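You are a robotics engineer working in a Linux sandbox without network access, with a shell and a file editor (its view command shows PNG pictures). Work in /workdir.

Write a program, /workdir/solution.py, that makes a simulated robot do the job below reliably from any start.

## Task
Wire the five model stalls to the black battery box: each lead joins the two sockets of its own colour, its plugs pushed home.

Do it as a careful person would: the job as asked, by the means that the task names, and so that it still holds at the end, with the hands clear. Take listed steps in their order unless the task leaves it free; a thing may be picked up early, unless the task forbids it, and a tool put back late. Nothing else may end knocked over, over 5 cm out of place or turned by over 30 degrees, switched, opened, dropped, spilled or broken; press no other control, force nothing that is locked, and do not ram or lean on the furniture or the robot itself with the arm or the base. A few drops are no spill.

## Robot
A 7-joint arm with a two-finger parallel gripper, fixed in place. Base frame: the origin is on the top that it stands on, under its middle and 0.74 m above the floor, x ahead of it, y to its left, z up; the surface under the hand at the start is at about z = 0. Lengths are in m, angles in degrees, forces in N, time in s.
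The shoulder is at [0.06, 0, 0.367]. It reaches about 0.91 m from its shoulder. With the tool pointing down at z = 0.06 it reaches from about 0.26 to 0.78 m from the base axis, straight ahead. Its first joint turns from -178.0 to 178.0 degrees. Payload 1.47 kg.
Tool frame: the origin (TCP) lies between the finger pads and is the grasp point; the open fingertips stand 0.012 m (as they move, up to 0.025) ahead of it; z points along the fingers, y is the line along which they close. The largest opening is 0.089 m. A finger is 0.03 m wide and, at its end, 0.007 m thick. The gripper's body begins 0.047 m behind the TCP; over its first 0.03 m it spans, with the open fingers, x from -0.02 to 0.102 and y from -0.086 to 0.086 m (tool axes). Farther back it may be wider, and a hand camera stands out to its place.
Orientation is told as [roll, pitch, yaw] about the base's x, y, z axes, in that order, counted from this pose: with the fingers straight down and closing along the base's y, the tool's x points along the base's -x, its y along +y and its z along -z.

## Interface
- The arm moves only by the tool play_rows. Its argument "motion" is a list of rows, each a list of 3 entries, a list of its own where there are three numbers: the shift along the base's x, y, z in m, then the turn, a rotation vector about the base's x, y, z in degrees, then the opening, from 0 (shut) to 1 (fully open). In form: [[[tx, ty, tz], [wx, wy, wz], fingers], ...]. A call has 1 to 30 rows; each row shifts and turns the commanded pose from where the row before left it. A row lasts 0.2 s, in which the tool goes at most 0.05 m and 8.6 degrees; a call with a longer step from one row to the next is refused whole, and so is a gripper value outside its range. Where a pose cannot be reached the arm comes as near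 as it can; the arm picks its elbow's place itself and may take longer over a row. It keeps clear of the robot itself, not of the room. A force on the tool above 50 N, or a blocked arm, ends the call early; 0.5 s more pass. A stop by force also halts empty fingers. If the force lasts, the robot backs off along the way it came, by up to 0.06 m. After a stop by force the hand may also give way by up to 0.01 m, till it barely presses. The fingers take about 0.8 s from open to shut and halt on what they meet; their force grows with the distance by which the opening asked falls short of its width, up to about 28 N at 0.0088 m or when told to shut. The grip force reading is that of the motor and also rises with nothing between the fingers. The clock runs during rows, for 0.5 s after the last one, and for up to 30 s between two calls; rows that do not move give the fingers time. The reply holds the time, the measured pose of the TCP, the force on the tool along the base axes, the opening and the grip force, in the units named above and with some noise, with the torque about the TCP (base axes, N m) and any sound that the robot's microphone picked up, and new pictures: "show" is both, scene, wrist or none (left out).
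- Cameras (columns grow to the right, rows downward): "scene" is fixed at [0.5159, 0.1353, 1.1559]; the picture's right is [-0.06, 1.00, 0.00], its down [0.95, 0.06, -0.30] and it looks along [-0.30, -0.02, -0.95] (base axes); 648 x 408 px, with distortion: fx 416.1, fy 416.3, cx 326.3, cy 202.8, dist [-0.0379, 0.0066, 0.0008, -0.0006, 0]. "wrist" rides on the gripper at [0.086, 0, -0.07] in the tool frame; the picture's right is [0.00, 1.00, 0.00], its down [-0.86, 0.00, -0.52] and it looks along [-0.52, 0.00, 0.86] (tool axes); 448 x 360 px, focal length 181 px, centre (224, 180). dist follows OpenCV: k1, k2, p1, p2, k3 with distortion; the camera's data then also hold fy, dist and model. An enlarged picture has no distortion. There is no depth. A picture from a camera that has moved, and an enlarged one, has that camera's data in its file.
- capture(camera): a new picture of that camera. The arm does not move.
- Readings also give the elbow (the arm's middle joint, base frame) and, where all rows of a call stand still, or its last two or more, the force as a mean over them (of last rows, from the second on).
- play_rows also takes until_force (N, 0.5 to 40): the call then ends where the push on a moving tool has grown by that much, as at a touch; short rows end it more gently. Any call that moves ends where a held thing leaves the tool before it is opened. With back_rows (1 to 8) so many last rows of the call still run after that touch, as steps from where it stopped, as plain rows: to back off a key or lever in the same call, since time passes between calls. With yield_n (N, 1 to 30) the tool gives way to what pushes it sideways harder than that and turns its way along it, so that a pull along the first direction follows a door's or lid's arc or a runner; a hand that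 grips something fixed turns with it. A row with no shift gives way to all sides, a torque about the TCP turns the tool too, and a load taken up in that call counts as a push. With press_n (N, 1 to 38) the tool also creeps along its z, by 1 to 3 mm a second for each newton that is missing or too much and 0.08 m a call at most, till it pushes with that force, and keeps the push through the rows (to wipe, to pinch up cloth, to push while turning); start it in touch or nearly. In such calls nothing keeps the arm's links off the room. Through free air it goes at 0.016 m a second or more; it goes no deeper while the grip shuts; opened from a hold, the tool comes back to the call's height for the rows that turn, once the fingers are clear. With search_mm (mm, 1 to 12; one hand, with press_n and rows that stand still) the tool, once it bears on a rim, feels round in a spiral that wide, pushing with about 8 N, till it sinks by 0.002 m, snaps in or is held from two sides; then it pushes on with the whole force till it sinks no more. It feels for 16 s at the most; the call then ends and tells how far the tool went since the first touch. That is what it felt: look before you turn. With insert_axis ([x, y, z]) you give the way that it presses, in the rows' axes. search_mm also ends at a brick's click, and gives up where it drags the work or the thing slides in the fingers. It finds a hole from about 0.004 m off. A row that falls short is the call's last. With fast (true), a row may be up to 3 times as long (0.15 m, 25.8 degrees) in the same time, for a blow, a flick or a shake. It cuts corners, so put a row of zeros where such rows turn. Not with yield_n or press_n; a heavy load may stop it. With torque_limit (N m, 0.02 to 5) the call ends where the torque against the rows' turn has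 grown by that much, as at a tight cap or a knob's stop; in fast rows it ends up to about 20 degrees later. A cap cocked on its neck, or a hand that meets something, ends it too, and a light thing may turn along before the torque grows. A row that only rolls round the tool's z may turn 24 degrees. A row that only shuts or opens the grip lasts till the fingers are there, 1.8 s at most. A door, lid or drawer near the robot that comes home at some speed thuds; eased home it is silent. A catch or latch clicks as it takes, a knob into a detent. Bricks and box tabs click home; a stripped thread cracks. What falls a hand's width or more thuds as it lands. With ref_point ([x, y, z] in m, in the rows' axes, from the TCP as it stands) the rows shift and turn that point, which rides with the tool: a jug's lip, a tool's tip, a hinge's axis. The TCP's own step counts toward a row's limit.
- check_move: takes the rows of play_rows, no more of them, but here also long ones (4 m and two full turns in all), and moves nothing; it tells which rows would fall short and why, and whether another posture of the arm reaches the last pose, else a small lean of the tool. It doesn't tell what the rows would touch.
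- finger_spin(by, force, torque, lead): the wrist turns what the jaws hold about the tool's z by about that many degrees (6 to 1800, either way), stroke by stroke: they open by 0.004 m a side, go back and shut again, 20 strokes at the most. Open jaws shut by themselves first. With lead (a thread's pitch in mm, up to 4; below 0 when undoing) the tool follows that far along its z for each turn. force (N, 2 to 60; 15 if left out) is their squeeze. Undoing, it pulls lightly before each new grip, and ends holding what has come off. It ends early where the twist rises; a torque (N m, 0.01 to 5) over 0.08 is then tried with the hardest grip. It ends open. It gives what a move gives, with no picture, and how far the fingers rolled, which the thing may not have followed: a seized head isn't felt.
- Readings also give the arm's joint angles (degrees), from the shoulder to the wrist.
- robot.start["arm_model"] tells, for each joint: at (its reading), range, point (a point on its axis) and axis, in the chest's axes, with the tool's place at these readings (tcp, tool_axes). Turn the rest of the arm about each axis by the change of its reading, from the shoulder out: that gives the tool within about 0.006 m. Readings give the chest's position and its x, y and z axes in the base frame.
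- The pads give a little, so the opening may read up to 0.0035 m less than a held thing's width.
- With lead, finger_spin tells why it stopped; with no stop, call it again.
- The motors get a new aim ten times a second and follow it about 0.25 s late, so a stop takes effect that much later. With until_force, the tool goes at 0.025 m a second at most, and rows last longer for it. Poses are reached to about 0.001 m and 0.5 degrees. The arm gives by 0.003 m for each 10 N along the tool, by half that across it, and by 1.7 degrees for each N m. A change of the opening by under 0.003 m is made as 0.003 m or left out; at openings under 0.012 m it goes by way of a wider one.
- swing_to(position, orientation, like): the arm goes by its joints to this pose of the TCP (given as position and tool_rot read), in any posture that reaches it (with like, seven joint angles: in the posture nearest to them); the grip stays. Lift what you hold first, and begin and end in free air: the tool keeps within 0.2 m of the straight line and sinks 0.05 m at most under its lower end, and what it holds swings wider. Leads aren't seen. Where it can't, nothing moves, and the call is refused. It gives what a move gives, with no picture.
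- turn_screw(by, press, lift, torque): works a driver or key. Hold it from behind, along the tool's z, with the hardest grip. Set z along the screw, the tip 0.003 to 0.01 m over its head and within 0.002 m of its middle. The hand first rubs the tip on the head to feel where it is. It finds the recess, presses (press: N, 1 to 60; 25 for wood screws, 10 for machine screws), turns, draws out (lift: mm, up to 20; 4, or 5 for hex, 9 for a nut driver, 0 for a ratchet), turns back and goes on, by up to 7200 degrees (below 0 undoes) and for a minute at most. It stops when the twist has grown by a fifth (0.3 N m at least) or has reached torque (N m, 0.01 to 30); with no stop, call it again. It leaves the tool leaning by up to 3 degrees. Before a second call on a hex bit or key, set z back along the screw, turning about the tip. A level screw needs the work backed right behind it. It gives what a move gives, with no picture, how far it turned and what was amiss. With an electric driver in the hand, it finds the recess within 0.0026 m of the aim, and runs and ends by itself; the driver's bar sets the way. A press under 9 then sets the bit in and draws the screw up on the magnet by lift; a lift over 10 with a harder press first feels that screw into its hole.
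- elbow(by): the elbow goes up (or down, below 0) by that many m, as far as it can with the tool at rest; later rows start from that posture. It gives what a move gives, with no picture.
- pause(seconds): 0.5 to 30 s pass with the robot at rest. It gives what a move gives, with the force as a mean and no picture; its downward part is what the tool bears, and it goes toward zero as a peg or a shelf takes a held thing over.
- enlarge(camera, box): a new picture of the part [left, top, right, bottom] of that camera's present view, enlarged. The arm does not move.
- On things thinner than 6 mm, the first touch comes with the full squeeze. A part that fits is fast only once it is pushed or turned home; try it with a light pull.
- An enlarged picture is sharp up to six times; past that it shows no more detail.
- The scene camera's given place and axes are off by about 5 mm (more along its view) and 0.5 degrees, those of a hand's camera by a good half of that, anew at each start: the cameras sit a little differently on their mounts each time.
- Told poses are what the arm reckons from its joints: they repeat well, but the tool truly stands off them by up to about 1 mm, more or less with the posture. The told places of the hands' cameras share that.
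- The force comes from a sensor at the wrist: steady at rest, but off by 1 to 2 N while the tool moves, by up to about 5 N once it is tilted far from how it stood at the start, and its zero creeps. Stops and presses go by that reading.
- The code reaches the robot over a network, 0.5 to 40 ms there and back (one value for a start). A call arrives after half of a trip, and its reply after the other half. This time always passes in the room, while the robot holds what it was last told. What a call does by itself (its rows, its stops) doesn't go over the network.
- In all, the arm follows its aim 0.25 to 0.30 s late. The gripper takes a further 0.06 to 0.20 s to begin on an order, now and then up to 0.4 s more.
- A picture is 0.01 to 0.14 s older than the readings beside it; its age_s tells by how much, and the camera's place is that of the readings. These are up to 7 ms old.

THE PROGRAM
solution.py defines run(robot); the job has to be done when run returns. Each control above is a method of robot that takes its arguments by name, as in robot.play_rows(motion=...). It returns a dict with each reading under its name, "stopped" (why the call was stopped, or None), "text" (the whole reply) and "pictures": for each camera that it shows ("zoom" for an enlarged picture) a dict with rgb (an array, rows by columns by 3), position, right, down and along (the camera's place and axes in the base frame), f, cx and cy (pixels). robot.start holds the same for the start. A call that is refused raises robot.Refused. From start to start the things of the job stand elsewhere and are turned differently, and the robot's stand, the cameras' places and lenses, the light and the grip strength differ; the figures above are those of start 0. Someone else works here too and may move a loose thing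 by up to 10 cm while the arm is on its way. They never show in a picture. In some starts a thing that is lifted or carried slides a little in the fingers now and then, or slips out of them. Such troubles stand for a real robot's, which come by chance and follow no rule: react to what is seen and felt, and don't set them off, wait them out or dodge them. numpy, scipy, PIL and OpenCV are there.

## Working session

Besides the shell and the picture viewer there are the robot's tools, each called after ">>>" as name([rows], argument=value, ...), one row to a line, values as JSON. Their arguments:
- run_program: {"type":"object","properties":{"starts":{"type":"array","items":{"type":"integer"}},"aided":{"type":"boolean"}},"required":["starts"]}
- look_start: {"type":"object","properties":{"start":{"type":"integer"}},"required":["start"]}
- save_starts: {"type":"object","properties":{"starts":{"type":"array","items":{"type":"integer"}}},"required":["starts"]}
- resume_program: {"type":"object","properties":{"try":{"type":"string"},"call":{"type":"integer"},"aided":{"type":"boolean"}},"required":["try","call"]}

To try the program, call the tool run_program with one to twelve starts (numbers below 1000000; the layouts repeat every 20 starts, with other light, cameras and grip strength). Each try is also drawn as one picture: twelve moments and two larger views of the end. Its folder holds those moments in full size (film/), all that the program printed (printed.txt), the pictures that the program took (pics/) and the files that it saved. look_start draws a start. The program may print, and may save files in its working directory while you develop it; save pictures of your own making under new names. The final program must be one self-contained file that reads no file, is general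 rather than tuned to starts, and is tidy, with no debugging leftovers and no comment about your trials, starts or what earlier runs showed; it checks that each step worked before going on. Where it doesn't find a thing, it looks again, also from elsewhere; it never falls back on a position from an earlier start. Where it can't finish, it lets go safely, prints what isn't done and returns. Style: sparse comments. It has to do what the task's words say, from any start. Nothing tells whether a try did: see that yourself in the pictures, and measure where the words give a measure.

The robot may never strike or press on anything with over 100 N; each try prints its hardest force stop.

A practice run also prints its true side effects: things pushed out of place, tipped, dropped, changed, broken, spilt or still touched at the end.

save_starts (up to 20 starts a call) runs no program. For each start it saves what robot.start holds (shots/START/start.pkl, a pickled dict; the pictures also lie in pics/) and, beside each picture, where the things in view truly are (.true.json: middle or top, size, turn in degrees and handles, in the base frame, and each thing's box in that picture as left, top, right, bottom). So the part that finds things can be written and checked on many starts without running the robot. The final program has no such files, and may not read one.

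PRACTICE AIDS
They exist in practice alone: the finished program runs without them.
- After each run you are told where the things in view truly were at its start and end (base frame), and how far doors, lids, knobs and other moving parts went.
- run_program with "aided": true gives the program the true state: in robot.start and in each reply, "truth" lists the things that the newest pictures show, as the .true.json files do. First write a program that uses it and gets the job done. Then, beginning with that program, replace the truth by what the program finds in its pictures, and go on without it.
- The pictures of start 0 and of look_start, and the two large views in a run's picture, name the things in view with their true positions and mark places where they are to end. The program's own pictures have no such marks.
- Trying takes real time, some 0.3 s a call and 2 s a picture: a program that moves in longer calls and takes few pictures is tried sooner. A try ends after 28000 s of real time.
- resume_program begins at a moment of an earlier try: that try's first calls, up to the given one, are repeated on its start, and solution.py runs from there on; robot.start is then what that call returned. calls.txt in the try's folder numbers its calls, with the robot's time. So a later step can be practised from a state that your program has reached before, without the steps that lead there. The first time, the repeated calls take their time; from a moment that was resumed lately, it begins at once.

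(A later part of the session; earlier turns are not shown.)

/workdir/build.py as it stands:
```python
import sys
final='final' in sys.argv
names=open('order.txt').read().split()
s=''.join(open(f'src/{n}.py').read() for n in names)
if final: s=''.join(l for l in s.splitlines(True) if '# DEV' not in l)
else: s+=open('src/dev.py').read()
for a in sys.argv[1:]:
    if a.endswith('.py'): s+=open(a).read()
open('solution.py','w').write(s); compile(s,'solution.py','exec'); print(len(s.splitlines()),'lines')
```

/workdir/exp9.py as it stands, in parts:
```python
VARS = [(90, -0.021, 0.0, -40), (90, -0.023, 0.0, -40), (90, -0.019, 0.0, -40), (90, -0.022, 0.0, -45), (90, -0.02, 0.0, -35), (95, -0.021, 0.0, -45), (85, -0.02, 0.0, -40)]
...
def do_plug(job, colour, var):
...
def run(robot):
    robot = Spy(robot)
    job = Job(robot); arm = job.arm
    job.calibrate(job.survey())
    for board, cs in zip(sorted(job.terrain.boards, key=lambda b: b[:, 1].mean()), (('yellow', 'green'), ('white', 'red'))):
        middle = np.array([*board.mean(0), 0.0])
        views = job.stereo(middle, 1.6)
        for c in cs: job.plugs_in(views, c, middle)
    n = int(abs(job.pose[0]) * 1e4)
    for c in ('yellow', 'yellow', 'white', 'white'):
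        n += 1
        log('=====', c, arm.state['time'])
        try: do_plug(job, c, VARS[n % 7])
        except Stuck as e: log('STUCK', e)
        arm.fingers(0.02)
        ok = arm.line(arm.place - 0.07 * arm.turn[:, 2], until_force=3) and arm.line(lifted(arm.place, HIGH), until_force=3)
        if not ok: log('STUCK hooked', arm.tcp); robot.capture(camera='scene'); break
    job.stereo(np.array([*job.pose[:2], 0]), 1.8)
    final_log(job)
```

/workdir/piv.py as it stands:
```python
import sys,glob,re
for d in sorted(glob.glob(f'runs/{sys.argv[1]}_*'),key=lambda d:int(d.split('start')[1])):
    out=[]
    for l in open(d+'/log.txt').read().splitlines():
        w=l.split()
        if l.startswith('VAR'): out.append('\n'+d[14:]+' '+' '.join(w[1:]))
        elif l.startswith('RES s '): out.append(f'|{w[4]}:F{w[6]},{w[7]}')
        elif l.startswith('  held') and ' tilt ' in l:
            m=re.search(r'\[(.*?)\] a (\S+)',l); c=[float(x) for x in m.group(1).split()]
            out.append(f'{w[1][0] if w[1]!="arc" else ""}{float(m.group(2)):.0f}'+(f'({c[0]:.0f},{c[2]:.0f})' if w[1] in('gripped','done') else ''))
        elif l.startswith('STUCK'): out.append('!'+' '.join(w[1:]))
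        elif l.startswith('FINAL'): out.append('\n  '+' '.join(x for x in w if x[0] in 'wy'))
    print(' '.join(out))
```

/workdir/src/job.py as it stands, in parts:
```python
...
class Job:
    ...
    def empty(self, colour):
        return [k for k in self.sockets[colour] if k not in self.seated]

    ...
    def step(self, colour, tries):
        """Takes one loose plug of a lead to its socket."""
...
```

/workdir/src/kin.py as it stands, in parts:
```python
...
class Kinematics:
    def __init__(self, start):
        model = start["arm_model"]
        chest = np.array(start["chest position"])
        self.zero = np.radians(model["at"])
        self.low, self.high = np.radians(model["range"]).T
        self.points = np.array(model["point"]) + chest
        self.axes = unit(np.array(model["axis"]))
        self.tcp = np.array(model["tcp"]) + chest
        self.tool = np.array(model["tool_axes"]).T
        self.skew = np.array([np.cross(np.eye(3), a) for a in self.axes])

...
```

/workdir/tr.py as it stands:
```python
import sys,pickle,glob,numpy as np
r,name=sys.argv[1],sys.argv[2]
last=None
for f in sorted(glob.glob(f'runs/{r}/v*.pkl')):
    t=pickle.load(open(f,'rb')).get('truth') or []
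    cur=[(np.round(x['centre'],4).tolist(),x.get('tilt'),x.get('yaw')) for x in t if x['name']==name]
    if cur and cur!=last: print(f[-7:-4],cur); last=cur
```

>>> run_program(starts=[0,3,4,7], aided=true)

```text
start 0: the program crashed; ended at 62 s after 41 calls; force stops 0; side effects: yellow lead a is still touched; picture: runs/019_start0/film.png
truly, at the start (base frame, m): red lead middle [0.331, 0.265, 0.016]; red plug middle [0.209, 0.286, 0.02], turned -90.0 degrees; red plug middle [0.209, 0.244, 0.02], turned -90.0 degrees; yellow lead middle [0.334, -0.32, 0.016]; yellow plug middle [0.217, -0.283, 0.02], turned -98.0 degrees; yellow plug middle [0.211, -0.324, 0.02], turned -98.0 degrees; green lead middle [0.323, -0.403, 0.016]; green plug middle [0.205, -0.366, 0.02], turned -98.0 degrees; green plug middle [0.2, -0.408, 0.02], turned -98.0 degrees; blue lead middle [0.331, 0.345, 0.016]; blue plug middle [0.209, 0.366, 0.02], turned -90.0 degrees; blue plug middle [0.209, 0.324, 0.02], turned -90.0 degrees; white lead middle [0.331, 0.185, 0.016]; white plug middle [0.209, 0.206, 0.02], turned -90.0 degrees; white plug middle [0.209, 0.164, 0.02], turned -90.0 degrees; wide lead board middle [0.305, 0.265, 0.007], turned -90.0 degrees
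truly, at the end (base frame, m): red lead middle [0.331, 0.265, 0.016]; red plug middle [0.209, 0.286, 0.02], turned -90.0 degrees; red plug middle [0.209, 0.244, 0.02], turned -90.0 degrees; yellow lead middle [0.235, -0.153, 0.05]; yellow plug middle [0.293, -0.162, 0.104], turned 89.0 degrees; yellow plug middle [0.2, -0.301, 0.02], turned -17.0 degrees; green lead middle [0.323, -0.403, 0.016]; green plug middle [0.205, -0.366, 0.02], turned -98.0 degrees; green plug middle [0.2, -0.408, 0.02], turned -98.0 degrees; blue lead middle [0.331, 0.345, 0.016]; blue plug middle [0.209, 0.366, 0.02], turned -90.0 degrees; blue plug middle [0.209, 0.324, 0.02], turned -90.0 degrees; white lead middle [0.331, 0.185, 0.016]; white plug middle [0.209, 0.206, 0.02], turned -90.0 degrees; white plug middle [0.209, 0.164, 0.02], turned -90.0 degrees; model stall street middle [0.275, -0.05, 0.04], turned -90.0 degrees
Traceback (most recent call last):
  File "solution.py", line 1352, in run
    try: do_plug(job, c, VARS[n % 7])
         ~~~~~~~^^^^^^^^^^^^^^^^^^^^^
  File "solution.py", line 1320, in do_plug
    robot.enlarge(camera='scene', box=[130, 120, 500, 340])
    ^^^^^
NameError: name 'robot' is not defined

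start 3: the program crashed; ended at 62 s after 41 calls; force stops 0; side effects: yellow lead a is still touched; picture: runs/019_start3/film.png
truly, at the start (base frame, m): red lead middle [0.32, 0.316, 0.016]; red plug middle [0.198, 0.337, 0.02], turned -90.0 degrees; red plug middle [0.198, 0.296, 0.02], turned -90.0 degrees; yellow lead middle [0.342, -0.245, 0.016]; yellow plug middle [0.221, -0.219, 0.02], turned -92.0 degrees; yellow plug middle [0.22, -0.261, 0.02], turned -92.0 degrees; green lead middle [0.339, -0.329, 0.016]; green plug middle [0.218, -0.303, 0.02], turned -92.0 degrees; green plug middle [0.217, -0.345, 0.02], turned -92.0 degrees; blue lead middle [0.32, 0.396, 0.016]; blue plug middle [0.199, 0.417, 0.02], turned -90.0 degrees; blue plug middle [0.199, 0.376, 0.02], turned -90.0 degrees; white lead middle [0.319, 0.236, 0.016]; white plug middle [0.198, 0.257, 0.02], turned -90.0 degrees; white plug middle [0.198, 0.216, 0.02], turned -90.0 degrees; wide lead board middle [0.294, 0.316, 0.007], turned -90.0 degrees
truly, at the end (base frame, m): red lead middle [0.32, 0.316, 0.016]; red plug middle [0.198, 0.337, 0.02], turned -90.0 degrees; red plug middle [0.198, 0.296, 0.02], turned -90.0 degrees; yellow lead middle [0.316, -0.147, 0.071]; yellow plug middle [0.298, -0.119, 0.107], turned 90.0 degrees; yellow plug middle [0.216, -0.253, 0.02], turned -54.0 degrees; green lead middle [0.339, -0.329, 0.016]; green plug middle [0.218, -0.303, 0.02], turned -92.0 degrees; green plug middle [0.217, -0.345, 0.02], turned -92.0 degrees; blue lead middle [0.32, 0.396, 0.016]; blue plug middle [0.199, 0.417, 0.02], turned -90.0 degrees; blue plug middle [0.199, 0.376, 0.02], turned -90.0 degrees; white lead middle [0.319, 0.236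, 0.016]; white plug middle [0.198, 0.257, 0.02], turned -90.0 degrees; white plug middle [0.198, 0.216, 0.02], turned -90.0 degrees; model stall street middle [0.277, -0.006, 0.04], turned -88.0 degrees
Traceback (most recent call last):
  File "solution.py", line 1352, in run
    try: do_plug(job, c, VARS[n % 7])
         ~~~~~~~^^^^^^^^^^^^^^^^^^^^^
  File "solution.py", line 1320, in do_plug
    robot.enlarge(camera='scene', box=[130, 120, 500, 340])
    ^^^^^
NameError: name 'robot' is not defined

start 4: the program crashed; ended at 82 s after 63 calls; force stops 0; side effects: white lead b is still touched; picture: runs/019_start4/film.png
truly, at the start (base frame, m): red lead middle [0.323, 0.366, 0.016]; red plug middle [0.2, 0.382, 0.02], turned -87.0 degrees; red plug middle [0.202, 0.34, 0.02], turned -87.0 degrees; yellow lead middle [0.284, -0.191, 0.016]; yellow plug middle [0.161, -0.186, 0.02], turned -82.0 degrees; yellow plug middle [0.166, -0.228, 0.02], turned -82.0 degrees; green lead middle [0.295, -0.275, 0.016]; green plug middle [0.172, -0.27, 0.02], turned -82.0 degrees; green plug middle [0.177, -0.311, 0.02], turned -82.0 degrees; blue lead middle [0.319, 0.446, 0.016]; blue plug middle [0.196, 0.462, 0.02], turned -87.0 degrees; blue plug middle [0.198, 0.42, 0.02], turned -87.0 degrees; white lead middle [0.326, 0.286, 0.016]; white plug middle [0.204, 0.302, 0.02], turned -87.0 degrees; white plug middle [0.206, 0.26, 0.02], turned -87.0 degrees; model stall street middle [0.332, 0.048, 0.04], turned -89.0 degrees
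truly, at the end (base frame, m): red lead middle [0.323, 0.366, 0.016]; red plug middle [0.2, 0.382, 0.02], turned -87.0 degrees; red plug middle [0.202, 0.34, 0.02], turned -87.0 degrees; yellow lead middle [0.284, -0.191, 0.016]; yellow plug middle [0.161, -0.186, 0.02], turned -82.0 degrees; yellow plug middle [0.166, -0.228, 0.02], turned -82.0 degrees; green plug middle [0.177, -0.311, 0.02], turned -82.0 degrees; blue lead middle [0.319, 0.446, 0.016]; blue plug middle [0.196, 0.462, 0.02], turned -87.0 degrees; blue plug middle [0.198, 0.42, 0.02], turned -87.0 degrees; white lead middle [0.271, 0.167, 0.06]; white plug middle [0.202, 0.289, 0.02], turned -139.0 degrees; white plug middle [0.349, 0.159, 0.105], turned 92.0 degrees; model stall street middle [0.332, 0.048, 0.04], turned -89.0 degrees; wide lead board middle [0.297, 0.365, 0.007], turned -87.0 degrees; narrow lead board middle [0.264, -0.236, 0.007], turned -82.0 degrees
Traceback (most recent call last):
  File "solution.py", line 1352, in run
    try: do_plug(job, c, VARS[n % 7])
         ~~~~~~~^^^^^^^^^^^^^^^^^^^^^
  File "solution.py", line 1320, in do_plug
    robot.enlarge(camera='scene', box=[130, 120, 500, 340])
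    ^^^^^
NameError: name 'robot' is not defined

start 7: the program crashed; ended at 83 s after 73 calls; force stops 0; side effects: yellow lead a is still touched; picture: runs/019_start7/film.png
truly, at the start (base frame, m): red lead middle [0.316, 0.407, 0.016]; red plug middle [0.193, 0.417, 0.02], turned -85.0 degrees; red plug middle [0.197, 0.376, 0.02], turned -85.0 degrees; yellow lead middle [0.323, -0.152, 0.016]; yellow plug middle [0.203, -0.123, 0.02], turned -94.0 degrees; yellow plug middle [0.2, -0.164, 0.02], turned -94.0 degrees; green lead middle [0.317, -0.236, 0.016]; green plug middle [0.198, -0.206, 0.02], turned -94.0 degrees; green plug middle [0.195, -0.248, 0.02], turned -94.0 degrees; blue lead middle [0.31, 0.486, 0.016]; blue plug middle [0.186, 0.497, 0.02], turned -85.0 degrees; blue plug middle [0.19, 0.455, 0.02], turned -85.0 degrees; white lead middle [0.323, 0.327, 0.016]; white plug middle [0.2, 0.338, 0.02], turned -85.0 degrees; white plug middle [0.203, 0.296, 0.02], turned -85.0 degrees; model stall street middle [0.265, 0.087, 0.04], turned -90.0 degrees
truly, at the end (base frame, m): red lead middle [0.316, 0.407, 0.016]; red plug middle [0.193, 0.417, 0.02], turned -85.0 degrees; red plug middle [0.197, 0.376, 0.02], turned -85.0 degrees; yellow lead middle [0.31, -0.051, 0.07]; yellow plug middle [0.284, -0.026, 0.106], turned 89.0 degrees; yellow plug middle [0.213, -0.154, 0.02], turned -60.0 degrees; green lead middle [0.317, -0.236, 0.016]; green plug middle [0.198, -0.206, 0.02], turned -94.0 degrees; green plug middle [0.195, -0.248, 0.02], turned -94.0 degrees; blue lead middle [0.31, 0.486, 0.016]; blue plug middle [0.186, 0.497, 0.02], turned -85.0 degrees; blue plug middle [0.19, 0.455, 0.02], turned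 -85.0 degrees; white lead middle [0.323, 0.327, 0.016]; white plug middle [0.2, 0.338, 0.02], turned -85.0 degrees; white plug middle [0.203, 0.296, 0.02], turned -85.0 degrees; model stall street middle [0.265, 0.087, 0.04], turned -90.0 degrees
Traceback (most recent call last):
  File "solution.py", line 1352, in run
    try: do_plug(job, c, VARS[n % 7])
         ~~~~~~~^^^^^^^^^^^^^^^^^^^^^
  File "solution.py", line 1320, in do_plug
    robot.enlarge(camera='scene', box=[130, 120, 500, 340])
    ^^^^^
NameError: name 'robot' is not defined
```

```bash
cd /workdir; python3 piv.py 019
```

```text
0 yellow 90 -0.02 0.0 -35 grip 0.012 27.5 g90(20,20)

3 yellow 90 -0.022 0.0 -45 grip 0.0118 28.1 g90(25,20)
!the hand cannot be brought over the yellow plug !the hand cannot be brought over the yellow plug 
4 white 90 -0.019 0.0 -40 grip 0.012 27.8 g90(21,20)
!no grasp 
7 yellow 85 -0.02 0.0 -40 grip 0.012 27.7 g85(22,23)
```

```bash
cd /workdir; cat >> build.py <<'E'
import symtable,builtins
top=symtable.symtable(s,'s','exec'); known={x.get_name() for x in top.get_symbols() if x.is_assigned() or x.is_imported() or x.is_namespace()}|set(dir(builtins))
def walk(t):
    for x in t.get_symbols():
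        if x.is_referenced() and x.is_global() and x.get_name() not in known: print('UNDEFINED',x.get_name(),'in',t.get_name())
    for c in t.get_children(): walk(c)
walk(top)
E
python3 - <<'E'
s=open('exp9.py').read()
s=s.replace("    robot.enlarge(camera='scene'","    job.robot.enlarge(camera='scene'")
s=s.replace("('yellow', 'yellow', 'white', 'white')","('yellow', 'yellow', 'white', 'white', 'red', 'red')")
s=s.replace("try: do_plug(job, c, VARS[n % 7])","try: job.step(c, 1) if len(job.empty(c)) == 2 else do_plug(job, c, VARS[n % 7])")
open('exp9.py','w').write(s)
E
python3 build.py exp9.py
```

```text
1358 lines
```

>>> run_program(starts=[0,3,4,7], aided=true)

```text
start 0: the program ran to its end; ended at 234 s after 151 calls; force stops 2, the hardest at 189 N; side effects: none; picture: runs/020_start0/film.png
truly, at the start (base frame, m): red lead middle [0.331, 0.265, 0.016]; red plug middle [0.209, 0.286, 0.02], turned -90.0 degrees; red plug middle [0.209, 0.244, 0.02], turned -90.0 degrees; yellow lead middle [0.334, -0.32, 0.016]; yellow plug middle [0.217, -0.283, 0.02], turned -98.0 degrees; yellow plug middle [0.211, -0.324, 0.02], turned -98.0 degrees; green lead middle [0.323, -0.403, 0.016]; green plug middle [0.205, -0.366, 0.02], turned -98.0 degrees; green plug middle [0.2, -0.408, 0.02], turned -98.0 degrees; blue lead middle [0.331, 0.345, 0.016]; blue plug middle [0.209, 0.366, 0.02], turned -90.0 degrees; blue plug middle [0.209, 0.324, 0.02], turned -90.0 degrees; white lead middle [0.331, 0.185, 0.016]; white plug middle [0.209, 0.206, 0.02], turned -90.0 degrees; white plug middle [0.209, 0.164, 0.02], turned -90.0 degrees; wide lead board middle [0.305, 0.265, 0.007], turned -90.0 degrees
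truly, at the end (base frame, m): red lead middle [0.331, 0.265, 0.016]; red plug middle [0.209, 0.286, 0.02], turned -90.0 degrees; red plug middle [0.209, 0.244, 0.02], turned -90.0 degrees; yellow lead middle [0.283, -0.156, 0.081]; yellow plug middle [0.173, -0.098, 0.057], turned 16.0 degrees; yellow plug middle [0.293, -0.179, 0.083], turned 92.0 degrees; green lead middle [0.323, -0.403, 0.016]; green plug middle [0.205, -0.366, 0.02], turned -98.0 degrees; green plug middle [0.2, -0.408, 0.02], turned -98.0 degrees; blue lead middle [0.331, 0.345, 0.016]; blue plug middle [0.209, 0.366, 0.02], turned -90.0 degrees; blue plug middle [0.209, 0.324, 0.02], turned -90.0 degrees; white lead middle [0.266, 0.368, 0.014]; white plug middle [0.239, 0.199, 0.02], turned 171.0 degrees; white plug middle [0.161, 0.413, 0.008], turned 167.0 degrees; model stall street middle [0.249, -0.056, 0.04], turned -98.0 degrees
the white plug did not go home

start 3: the program ran to its end; ended at 129 s after 101 calls; force stops 0; side effects: none; picture: runs/020_start3/film.png
truly, at the start (base frame, m): red lead middle [0.32, 0.316, 0.016]; red plug middle [0.198, 0.337, 0.02], turned -90.0 degrees; red plug middle [0.198, 0.296, 0.02], turned -90.0 degrees; yellow lead middle [0.342, -0.245, 0.016]; yellow plug middle [0.221, -0.219, 0.02], turned -92.0 degrees; yellow plug middle [0.22, -0.261, 0.02], turned -92.0 degrees; green lead middle [0.339, -0.329, 0.016]; green plug middle [0.218, -0.303, 0.02], turned -92.0 degrees; green plug middle [0.217, -0.345, 0.02], turned -92.0 degrees; blue lead middle [0.32, 0.396, 0.016]; blue plug middle [0.199, 0.417, 0.02], turned -90.0 degrees; blue plug middle [0.199, 0.376, 0.02], turned -90.0 degrees; white lead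 middle [0.319, 0.236, 0.016]; white plug middle [0.198, 0.257, 0.02], turned -90.0 degrees; white plug middle [0.198, 0.216, 0.02], turned -90.0 degrees; wide lead board middle [0.294, 0.316, 0.007], turned -90.0 degrees
truly, at the end (base frame, m): red lead middle [0.308, 0.37, 0.016]; red plug middle [0.188, 0.379, 0.02], turned -80.0 degrees; red plug middle [0.186, 0.337, 0.02], turned -82.0 degrees; yellow lead middle [0.256, -0.004, 0.085]; yellow plug middle [0.152, 0.042, 0.057], turned 19.0 degrees; yellow plug middle [0.268, 0.054, 0.082], turned 94.0 degrees; green lead middle [0.339, -0.329, 0.016]; green plug middle [0.218, -0.303, 0.02], turned -92.0 degrees; green plug middle [0.217, -0.345, 0.02], turned -92.0 degrees; blue lead middle [0.312, 0.45, 0.016]; blue plug middle [0.192, 0.458, 0.02], turned -80.0 degrees; blue plug middle [0.19, 0.416, 0.02], turned -81.0 degrees; white lead middle [0.304, 0.292, 0.016]; white plug middle [0.184, 0.299, 0.02], turned -80.0 degrees; white plug middle [0.181, 0.267, 0.02], turned -87.0 degrees; model stall street middle [0.224, 0.091, 0.04], turned -93.0 degrees

start 4: the program ran to its end; ended at 159 s after 108 calls; force stops 0; side effects: none; picture: runs/020_start4/film.png
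truly, at the start (base frame, m): red lead middle [0.323, 0.366, 0.016]; red plug middle [0.2, 0.382, 0.02], turned -87.0 degrees; red plug middle [0.202, 0.34, 0.02], turned -87.0 degrees; yellow lead middle [0.284, -0.191, 0.016]; yellow plug middle [0.161, -0.186, 0.02], turned -82.0 degrees; yellow plug middle [0.166, -0.228, 0.02], turned -82.0 degrees; green lead middle [0.295, -0.275, 0.016]; green plug middle [0.172, -0.27, 0.02], turned -82.0 degrees; green plug middle [0.177, -0.311, 0.02], turned -82.0 degrees; blue lead middle [0.319, 0.446, 0.016]; blue plug middle [0.196, 0.462, 0.02], turned -87.0 degrees; blue plug middle [0.198, 0.42, 0.02], turned -87.0 degrees; white lead middle [0.326, 0.286, 0.016]; white plug middle [0.204, 0.302, 0.02], turned -87.0 degrees; white plug middle [0.206, 0.26, 0.02], turned -87.0 degrees; model stall street middle [0.332, 0.048, 0.04], turned -89.0 degrees
truly, at the end (base frame, m): red lead middle [0.323, 0.366, 0.016]; red plug middle [0.2, 0.382, 0.02], turned -87.0 degrees; red plug middle [0.202, 0.34, 0.02], turned -87.0 degrees; yellow lead middle [0.317, 0.047, 0.062]; yellow plug middle [0.262, -0.005, 0.056], turned 15.0 degrees; yellow plug middle [0.34, 0.113, 0.042], turned 180.0 degrees; green lead middle [0.295, -0.275, 0.016]; green plug middle [0.172, -0.27, 0.02], turned -82.0 degrees; green plug middle [0.177, -0.311, 0.02], turned -83.0 degrees; blue lead middle [0.319, 0.446, 0.016]; blue plug middle [0.196, 0.462, 0.02], turned -87.0 degrees; blue plug middle [0.198, 0.42, 0.02], turned -87.0 degrees; white lead middle [0.326, 0.286, 0.016]; white plug middle [0.204, 0.302, 0.02], turned -87.0 degrees; white plug middle [0.206, 0.26, 0.02], turned -87.0 degrees; model stall street middle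 [0.332, 0.048, 0.04], turned -89.0 degrees

start 7: the program ran to its end; ended at 491 s after 309 calls; force stops 3, the hardest at 243 N; side effects: none; picture: runs/020_start7/film.png
truly, at the start (base frame, m): red lead middle [0.316, 0.407, 0.016]; red plug middle [0.193, 0.417, 0.02], turned -85.0 degrees; red plug middle [0.197, 0.376, 0.02], turned -85.0 degrees; yellow lead middle [0.323, -0.152, 0.016]; yellow plug middle [0.203, -0.123, 0.02], turned -94.0 degrees; yellow plug middle [0.2, -0.164, 0.02], turned -94.0 degrees; green lead middle [0.317, -0.236, 0.016]; green plug middle [0.198, -0.206, 0.02], turned -94.0 degrees; green plug middle [0.195, -0.248, 0.02], turned -94.0 degrees; blue lead middle [0.31, 0.486, 0.016]; blue plug middle [0.186, 0.497, 0.02], turned -85.0 degrees; blue plug middle [0.19, 0.455, 0.02], turned -85.0 degrees; white lead middle [0.323, 0.327, 0.016]; white plug middle [0.2, 0.338, 0.02], turned -85.0 degrees; white plug middle [0.203, 0.296, 0.02], turned -85.0 degrees; model stall street middle [0.265, 0.087, 0.04], turned -90.0 degrees
truly, at the end (base frame, m): red lead middle [0.332, 0.181, 0.058]; red plug middle [0.423, 0.133, 0.01], turned 60.0 degrees; red plug middle [0.294, 0.231, 0.022], turned 94.0 degrees; yellow lead middle [0.265, -0.021, 0.074]; yellow plug middle [0.172, 0.039, 0.056], turned 61.0 degrees; yellow plug middle [0.243, -0.064, 0.038], turned 109.0 degrees; green lead middle [0.317, -0.236, 0.016]; green plug middle [0.198, -0.206, 0.02], turned -94.0 degrees; green plug middle [0.195, -0.248, 0.02], turned -94.0 degrees; blue lead middle [0.31, 0.486, 0.016]; blue plug middle [0.187, 0.497, 0.02], turned -85.0 degrees; blue plug middle [0.19, 0.455, 0.02], turned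 -85.0 degrees; white lead middle [0.238, 0.041, 0.059]; white plug middle [0.255, -0.016, 0.028], turned 101.0 degrees; white plug middle [0.183, 0.142, 0.057], turned 167.0 degrees; model stall street middle [0.247, 0.083, 0.04], turned -96.0 degrees
the red plug did not go home
the red plug did not go home
the red plug did not go home
```

```bash
cd /workdir; sed -i "s/if x\[0\] in 'wy'/if x[0] in 'wyr'/" piv.py; python3 piv.py 020
```

```text
0 yellow 90 -0.022 0.0 -45 grip 0.012 27.6 g84(23,19) o86 |86:F-14.2,15.5 109 |69:F-6.3,5.8 112 |51:F-1.7,-1.6 112 |33:F-2.3,-1.7 112 |15:F-1.1,-1.4 112 d112(18,13) !pivot failed !the white plug sprang away !the fingers missed the plug !hooked [0.1672 0.4444 0.0348] 
  white3:OUT white5:OUT red2:OUT red9:OUT yellow1:OUT yellow8:OUT

3 yellow 85 -0.02 0.0 -40 grip 0.0118 27.7 g92(21,25) o93 |93:F0.2,0.9 93 |74:F-2.5,-2.2 78 |54:F-2.3,-1.4 59 |35:F-2.5,-0.8 40 |15:F-3.2,1.1 22 d22(9,36) !the hand was stopped over the socket !hooked [0.3156 0.0644 0.1591] 
  white3:OUT white5:OUT red2:OUT red9:OUT yellow1:OUT yellow8:OUT

4 yellow 90 -0.023 0.0 -40 grip 0.012 27.7 g90(26,20) o90 |90:F1.0,-0.2 90 |71:F-1.4,-2.6 79 |52:F-2.5,-1.3 59 |34:F-2.8,-1.9 41 |15:F-3.8,-0.2 23 d22(17,34) !hooked [0.3643 0.1113 0.124 ] 
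  white3:OUT white5:OUT red2:OUT red9:OUT yellow1:-0 yellow8:0

7 yellow 85 -0.02 0.0 -40 grip 0.012 28.3 g69(20,27) o69 |69:F-16.4,19.8 91 |56:F-18.0,21.1 92 |42:F-0.7,0.9 94 |29:F-0.2,0.2 94 |15:F-0.8,0.3 94 d94(14,22) !pivot failed 
7 white 90 -0.023 0.0 -40 grip 0.012 28.2 g90(25,20) o90 |90:F-1.2,1.0 90 |71:F-4.7,0.9 83 |53:F-4.0,-0.7 64 |34:F-4.5,0.1 46 |15:F-4.9,3.1 22 d20(18,33) !not home !the red plug is no longer where it was seen !the red plug sprang away 
  white3:OUT white5:OUT red2:OUT red9:OUT yellow1:OUT yellow8:OUT
```

```bash
cd /workdir; for s in 0 3 4 7; do echo "-- $s"; python3 tr.py 020_start$s 'model stall street' | head -6 | tr '\n' ' '; echo; grep -h "held gripped\|held over\|held done\|held pushed" runs/020_start$s/log.txt | awk '{printf "%s:%s ", $2,$NF} END{print ""}' | cut -c1-300; done; python3 - <<'E'
import pickle,glob,cv2,numpy as np
ims=[]
for s in (0,3,4,7):
    for f in sorted(glob.glob(f'runs/020_start{s}/v*.pkl')):
        p=pickle.load(open(f,'rb'))
        if p['position'][2]>0.9:
            im=p['rgb'][...,::-1].copy()
            if im.shape[1]==648 and p['f']<500: im=cv2.resize(im[120:340,130:500],(648,408))
            im=cv2.resize(im,(560,352)); cv2.putText(im,f'{s}:{f[-7:-4]}',(4,18),0,.6,(0,255,255),2); ims.append(im)
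print(len(ims)); ims=ims[:9]
while len(ims)%3: ims.append(ims[0]*0)
cv2.imwrite('v/a.png',np.vstack([np.hstack(ims[i:i+3]) for i in range(0,len(ims),3)]))
E
```

```text
-- 0
000 [([0.275, -0.05, 0.04], 0, -90.0)] 023 [([0.25, -0.057, 0.04], 0, -98.0)] 046 [([0.249, -0.056, 0.04], 0, -98.0)] 
gripped:13 pushed:18 gripped:22 over:24 done:30 gripped:34 pushed:39 
-- 3
000 [([0.277, -0.006, 0.04], 0, -88.0)] 023 [([0.275, -0.007, 0.04], 0, -89.0)] 031 [([0.224, 0.091, 0.04], 0, -93.0)] 
gripped:13 pushed:18 gripped:22 over:24 done:30 
-- 4
000 [([0.332, 0.048, 0.04], 0, -89.0)] 
gripped:13 pushed:18 gripped:22 over:24 done:30 pushed:35 
-- 7
000 [([0.265, 0.087, 0.04], 0, -90.0)] 023 [([0.247, 0.082, 0.04], 0, -96.0)] 080 [([0.247, 0.083, 0.04], 0, -96.0)] 
gripped:13 pushed:18 gripped:22 over:24 done:30 gripped:34 pushed:39 gripped:43 over:45 done:51 pushed:56 gripped:60 pushed:65 gripped:71 pushed:80 pushed:89 
8
```

View /workdir/v/a.png

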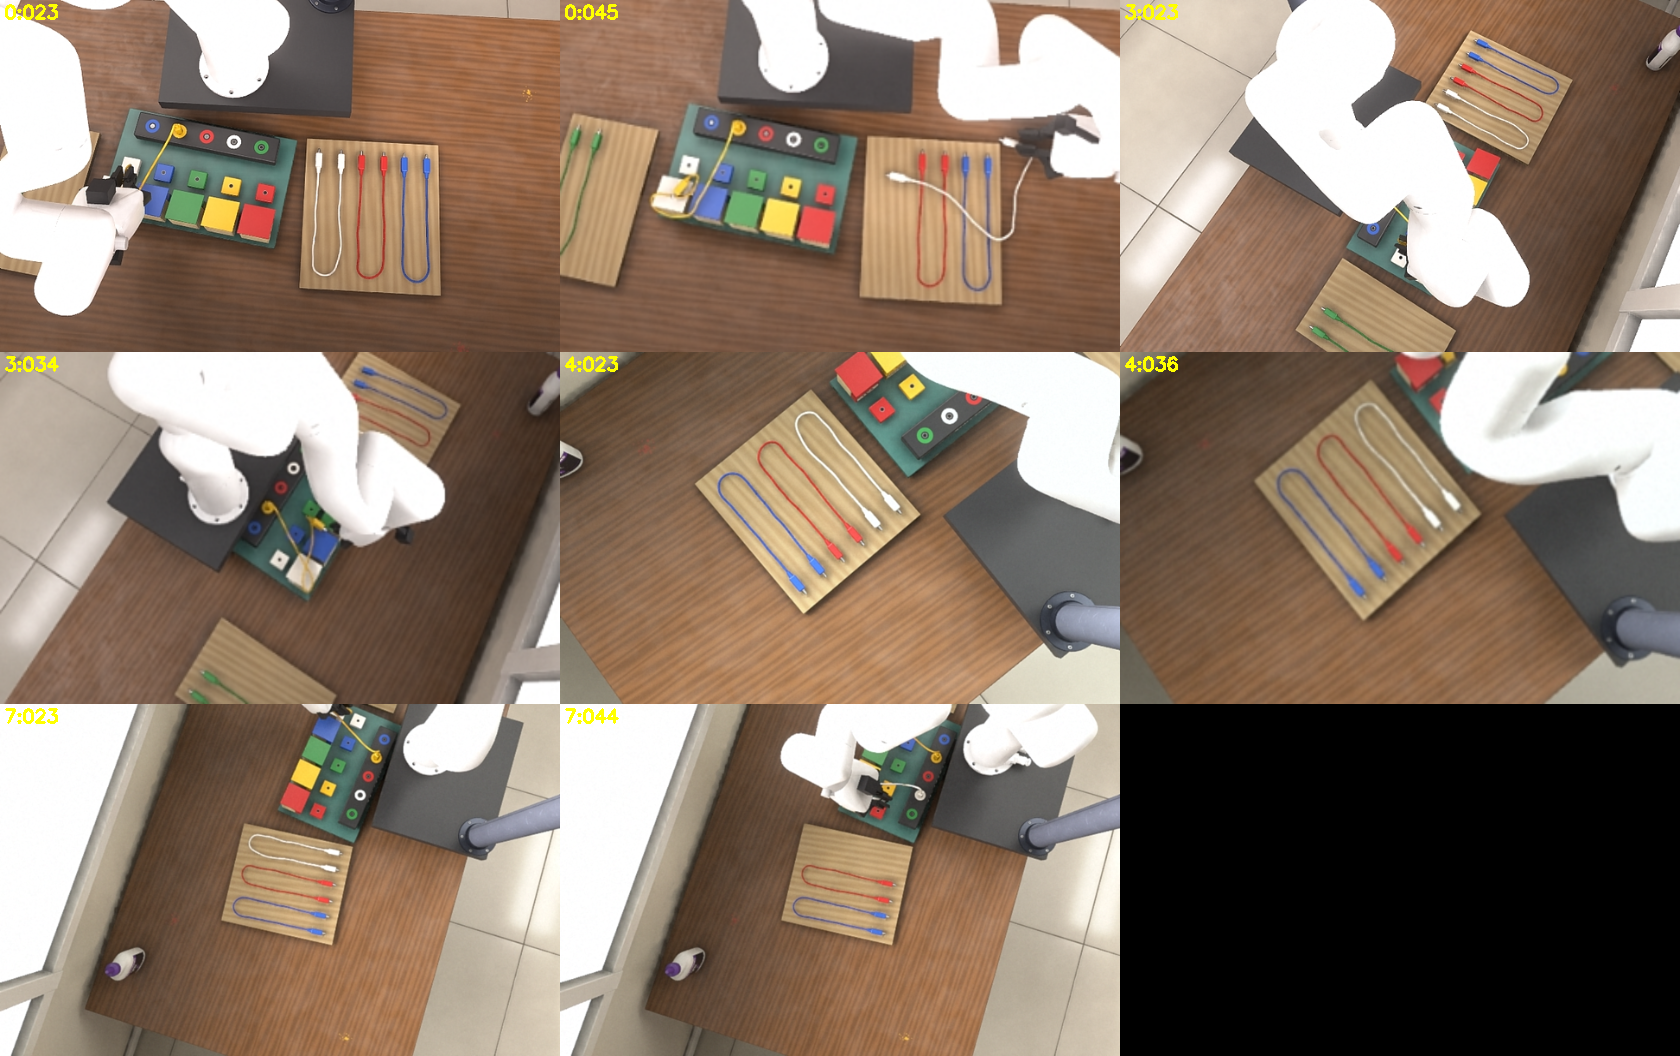

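```bash
cd /workdir; grep -B12 "STUCK hooked" runs/020_start4/log.txt | cut -c1-230; echo; grep -h -B2 "passed its limit" runs/020_start[07]/log.txt | cut -c1-220 | head -20; sed -n '/held done/,/STUCK/p' runs/020_start7/log.txt | sed -n '/pic 51/,/STUCK/p' | cut -c1-200 | head -24
```

```text
  # 95 play_ {'until_force': 18} 139.3 [0.3382, 0.1122, 0.0792] [  62   67  -63  118 -117  -73  140] 0.012 [-1.7, 0.7, 15.6]  
push 18 [ 0.4  0.1 -9.7] snap
  # 96 play_ {'until_force': 20} 141.8 [0.3381, 0.1123, 0.0752] [  62   67  -63  118 -117  -73  140] 0.012 [-4.9, 2.9, 28.6]  
push 20 [  0.3   0.2 -13.7] snap
  # 97 play_ {'until_force': 22} 143.5 [0.339, 0.1125, 0.0678] [  62   68  -62  118 -116  -72  140] 0.012 [-2.8, 1.1, 23.0]  
push 22 [  1.2   0.4 -21.1] snap
  # 98 play_ {'until_force': 24} 144.5 [0.339, 0.1125, 0.0678] [  62   68  -62  118 -116  -72  140] 0.012 [-2.3, 1.0, 19.6]  
push 24 [  1.2   0.4 -21.1] snap
  # pic 35
  held pushed [11.  -0.4 24.5] 22 world [0.34  0.113 0.041] pic 35
  # 100 play_  145.8 [0.3389, 0.1125, 0.0678] [  62   68  -62  118 -116  -72  140] 0.02 [0.7, 0.4, -0.4]  
  # 101 play_ {'until_force': 3} 149.3 [0.3643, 0.1113, 0.124] [  61   64  -68  113 -122  -78  144] 0.02 [1.3, -0.2, -0.8]  
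STUCK hooked [0.3643 0.1113 0.124 ]

  # 115 play_ {'until_force': 26} 174.9 [0.232, 0.0161, 0.0733] [-34  17  47 159 -36  49   8] 0.012 [2.4, -0.4, -0.8]  stopped in row 10: the force on the tool changed by as much as was asked; the commanded po
push 26 [ 12.    2.  -10.9] 
  # 116 play_ {'until_force': 36} 177.5 [0.2333, 0.0167, 0.0686] [-34  16  46 160 -38  46   8] 0.012 [4.1, 5.2, -2.9]  stopped in row 11: the force on the tool passed its limit at 189 N (the readings are from 
--
  # pic 39
  held pushed [-10.1   0.3  22.4] 36 world [0.2181 0.003  0.055 ] pic 39
  # 118 play_  178.1 [0.2319, 0.0155, 0.0683] [-34  16  46 160 -38  46   9] 0.012 [0.7, -0.8, -0.8]  stopped in row 1: the force on the tool passed its limit at 109 N (the readings are from a
--
  # 205 play_ {'until_force': 26} 315.5 [0.213, 0.0933, 0.0848] [ -7   7  28 162   8  42   9] 0.012 [0.0, -0.4, 1.9]  stopped in row 8: the force on the tool changed by as much as was asked; the commanded pos
push 26 [5.4 2.6 0.6] 
  # 206 play_ {'until_force': 36} 321.3 [0.216, 0.094, 0.0653] [ -6  11  27 162   5  35  12] 0.012 [-4.2, -1.5, 16.2]  stopped in row 24: the force on the tool passed its limit at 243 N (the readings are from 
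--
  # 259 play_ {'until_force': 16} 411.7 [0.2043, 0.0881, 0.0808] [-15   8  33 163  11  41  10] 0.012 [-0.6, 0.6, 4.6]  stopped in row 7: the force on the tool changed by as much as was asked; the commanded pos
push 16 [-3.  -1.4 -3.4] 
  # 260 play_ {'until_force': 26} 416.0 [0.2119, 0.0882, 0.0711] [-15  11  31 162   9  38  11] 0.012 [-3.0, -0.6, 6.2]  stopped in row 18: the force on the tool passed its limit at 100 N (the readings are from 
push 26 [  4.6  -1.3 -13.1] 
  # 261 play_ {'until_force': 36} 417.2 [0.2116, 0.0885, 0.0705] [-15  10  31 163   9  37  11] 0.012 [-0.3, -0.2, 0.9]  stopped in row 4: the force on the tool passed its limit at 110 N (the readings are from a
  held done [17.6 -0.3 32.6] a 20.1 tilt 3 lean -23.1 world [0.3, 0.199, 0.111] pic 51
carries 5 [(-10, -9, 0.7, 0.0), (-5, -4, 0.7, 0.0)]
  # 164 play_  242.8 [0.2615, -0.0405, 0.19] [ 28 -28 -40 161 -19  64  16] 0.012 [0.1, 0.0, 0.0]  
  # pic 52
  # pic 53
  held high [18.1 -0.9 32.8] 25 world [ 0.2671 -0.041   0.153 ] pic 53
  # 167 play_  243.8 [0.2621, -0.0402, 0.1377] [ 31 -15 -46 164 -16  49  12] 0.012 [-0.2, -0.1, 0.1]  
  # pic 54
  # 169 play_  245.1 [0.2622, -0.0404, 0.0947] [ 37  -1 -48 164  -2  36   1] 0.012 [-0.1, 0.0, 0.2]  
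  # pic 55
  held prepush [18.1 -0.6 32.5] 26 world [ 0.2681 -0.041   0.058 ] pic 55
  # 171 play_ {'until_force': 6} 247.1 [0.2621, -0.0401, 0.0819] [ 37   5 -46 164   6  33  -5] 0.012 [-0.2, 0.2, 0.7]  
contact [ 0.2 -0.7 -5.8] 
  # 172 play_ {'until_force': 16} 249.7 [0.2618, -0.0408, 0.0755] [ 37   7 -44 164  10  32  -8] 0.012 [0.1, 0.2, 0.7]  stopped in row 10: the force on the tool changed by as much as was asked; the com
push 16 [ -0.1  -1.4 -12.2] 
  # 173 play_ {'until_force': 26} 251.6 [0.2625, -0.0401, 0.0748] [ 36   7 -44 164  10  32  -8] 0.012 [-0.1, 0.3, 1.0]  stopped in row 7: the force on the tool changed by as much as was asked; the com
push 26 [  0.6  -0.7 -12.9] 
  # 174 play_ {'until_force': 36} 254.6 [0.2616, -0.0398, 0.0717] [ 36   8 -43 164  12  31  -9] 0.012 [-0.7, 0.2, 1.1]  stopped in row 11: the force on the tool changed by as much as was asked; the co
push 36 [ -0.3  -0.4 -16. ] 
  # pic 56
  held pushed [16.5  0.1 28.8] 27 world [ 0.2671 -0.041   0.039 ] pic 56
  # 176 play_  257.6 [0.262, -0.0407, 0.1174] [ 33  -9 -47 164 -12  43   8] 0.012 [0.1, -0.1, 0.1]  
STUCK not home
```

```bash
cd /workdir; python3 - <<'E'
import cv2
im=cv2.imread('runs/020_start4/film.png'); print(im.shape); cv2.imwrite('v/a.png',im[600:])
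E
```

```text
(1000, 1280, 3)
```

View /workdir/v/a.png

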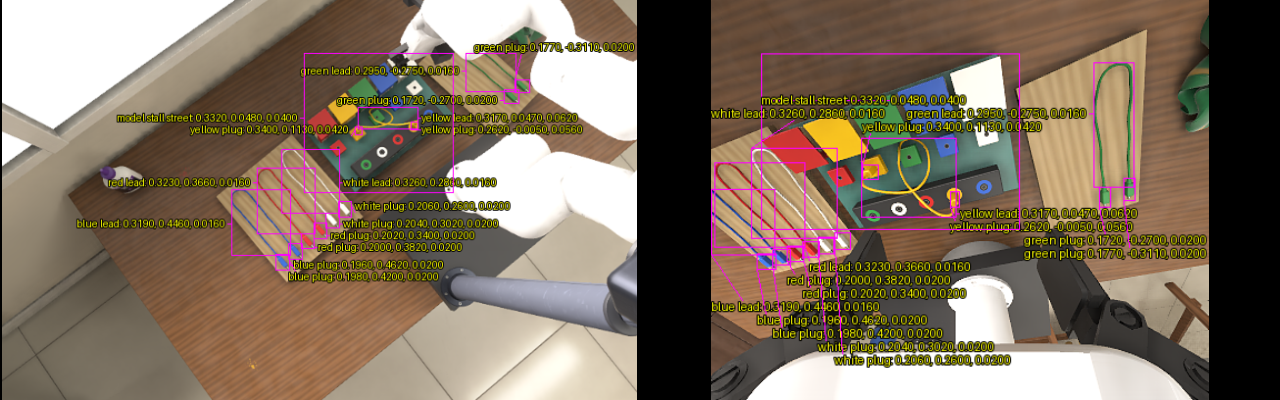

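```bash
cd /workdir && ls && wc -l src/*.py exp9.py
```

```text
base.py
build.py
devlib.py
exp1.py
exp2.py
exp3.py
exp4.py
exp5.py
exp6.py
exp7.py
exp8.py
exp9.py
geo.py
ins.py
mont.py
order.txt
pics
piv.py
rep.py
runs
sh.py
shots
solution.py
src
src_v1
start0
t1.py
t10.py
t11.py
t12.py
t2.py
t3.py
t4.py
t5.py
t6.py
t7.py
t8.py
t9.py
t_col.py
t_kin.py
topview.py
tr.py
v
   85 src/arm.py
   59 src/dev.py
  587 src/job.py
  116 src/kin.py
  101 src/plug.py
  195 src/see.py
  126 src/world.py
   89 exp9.py
 1358 total
```

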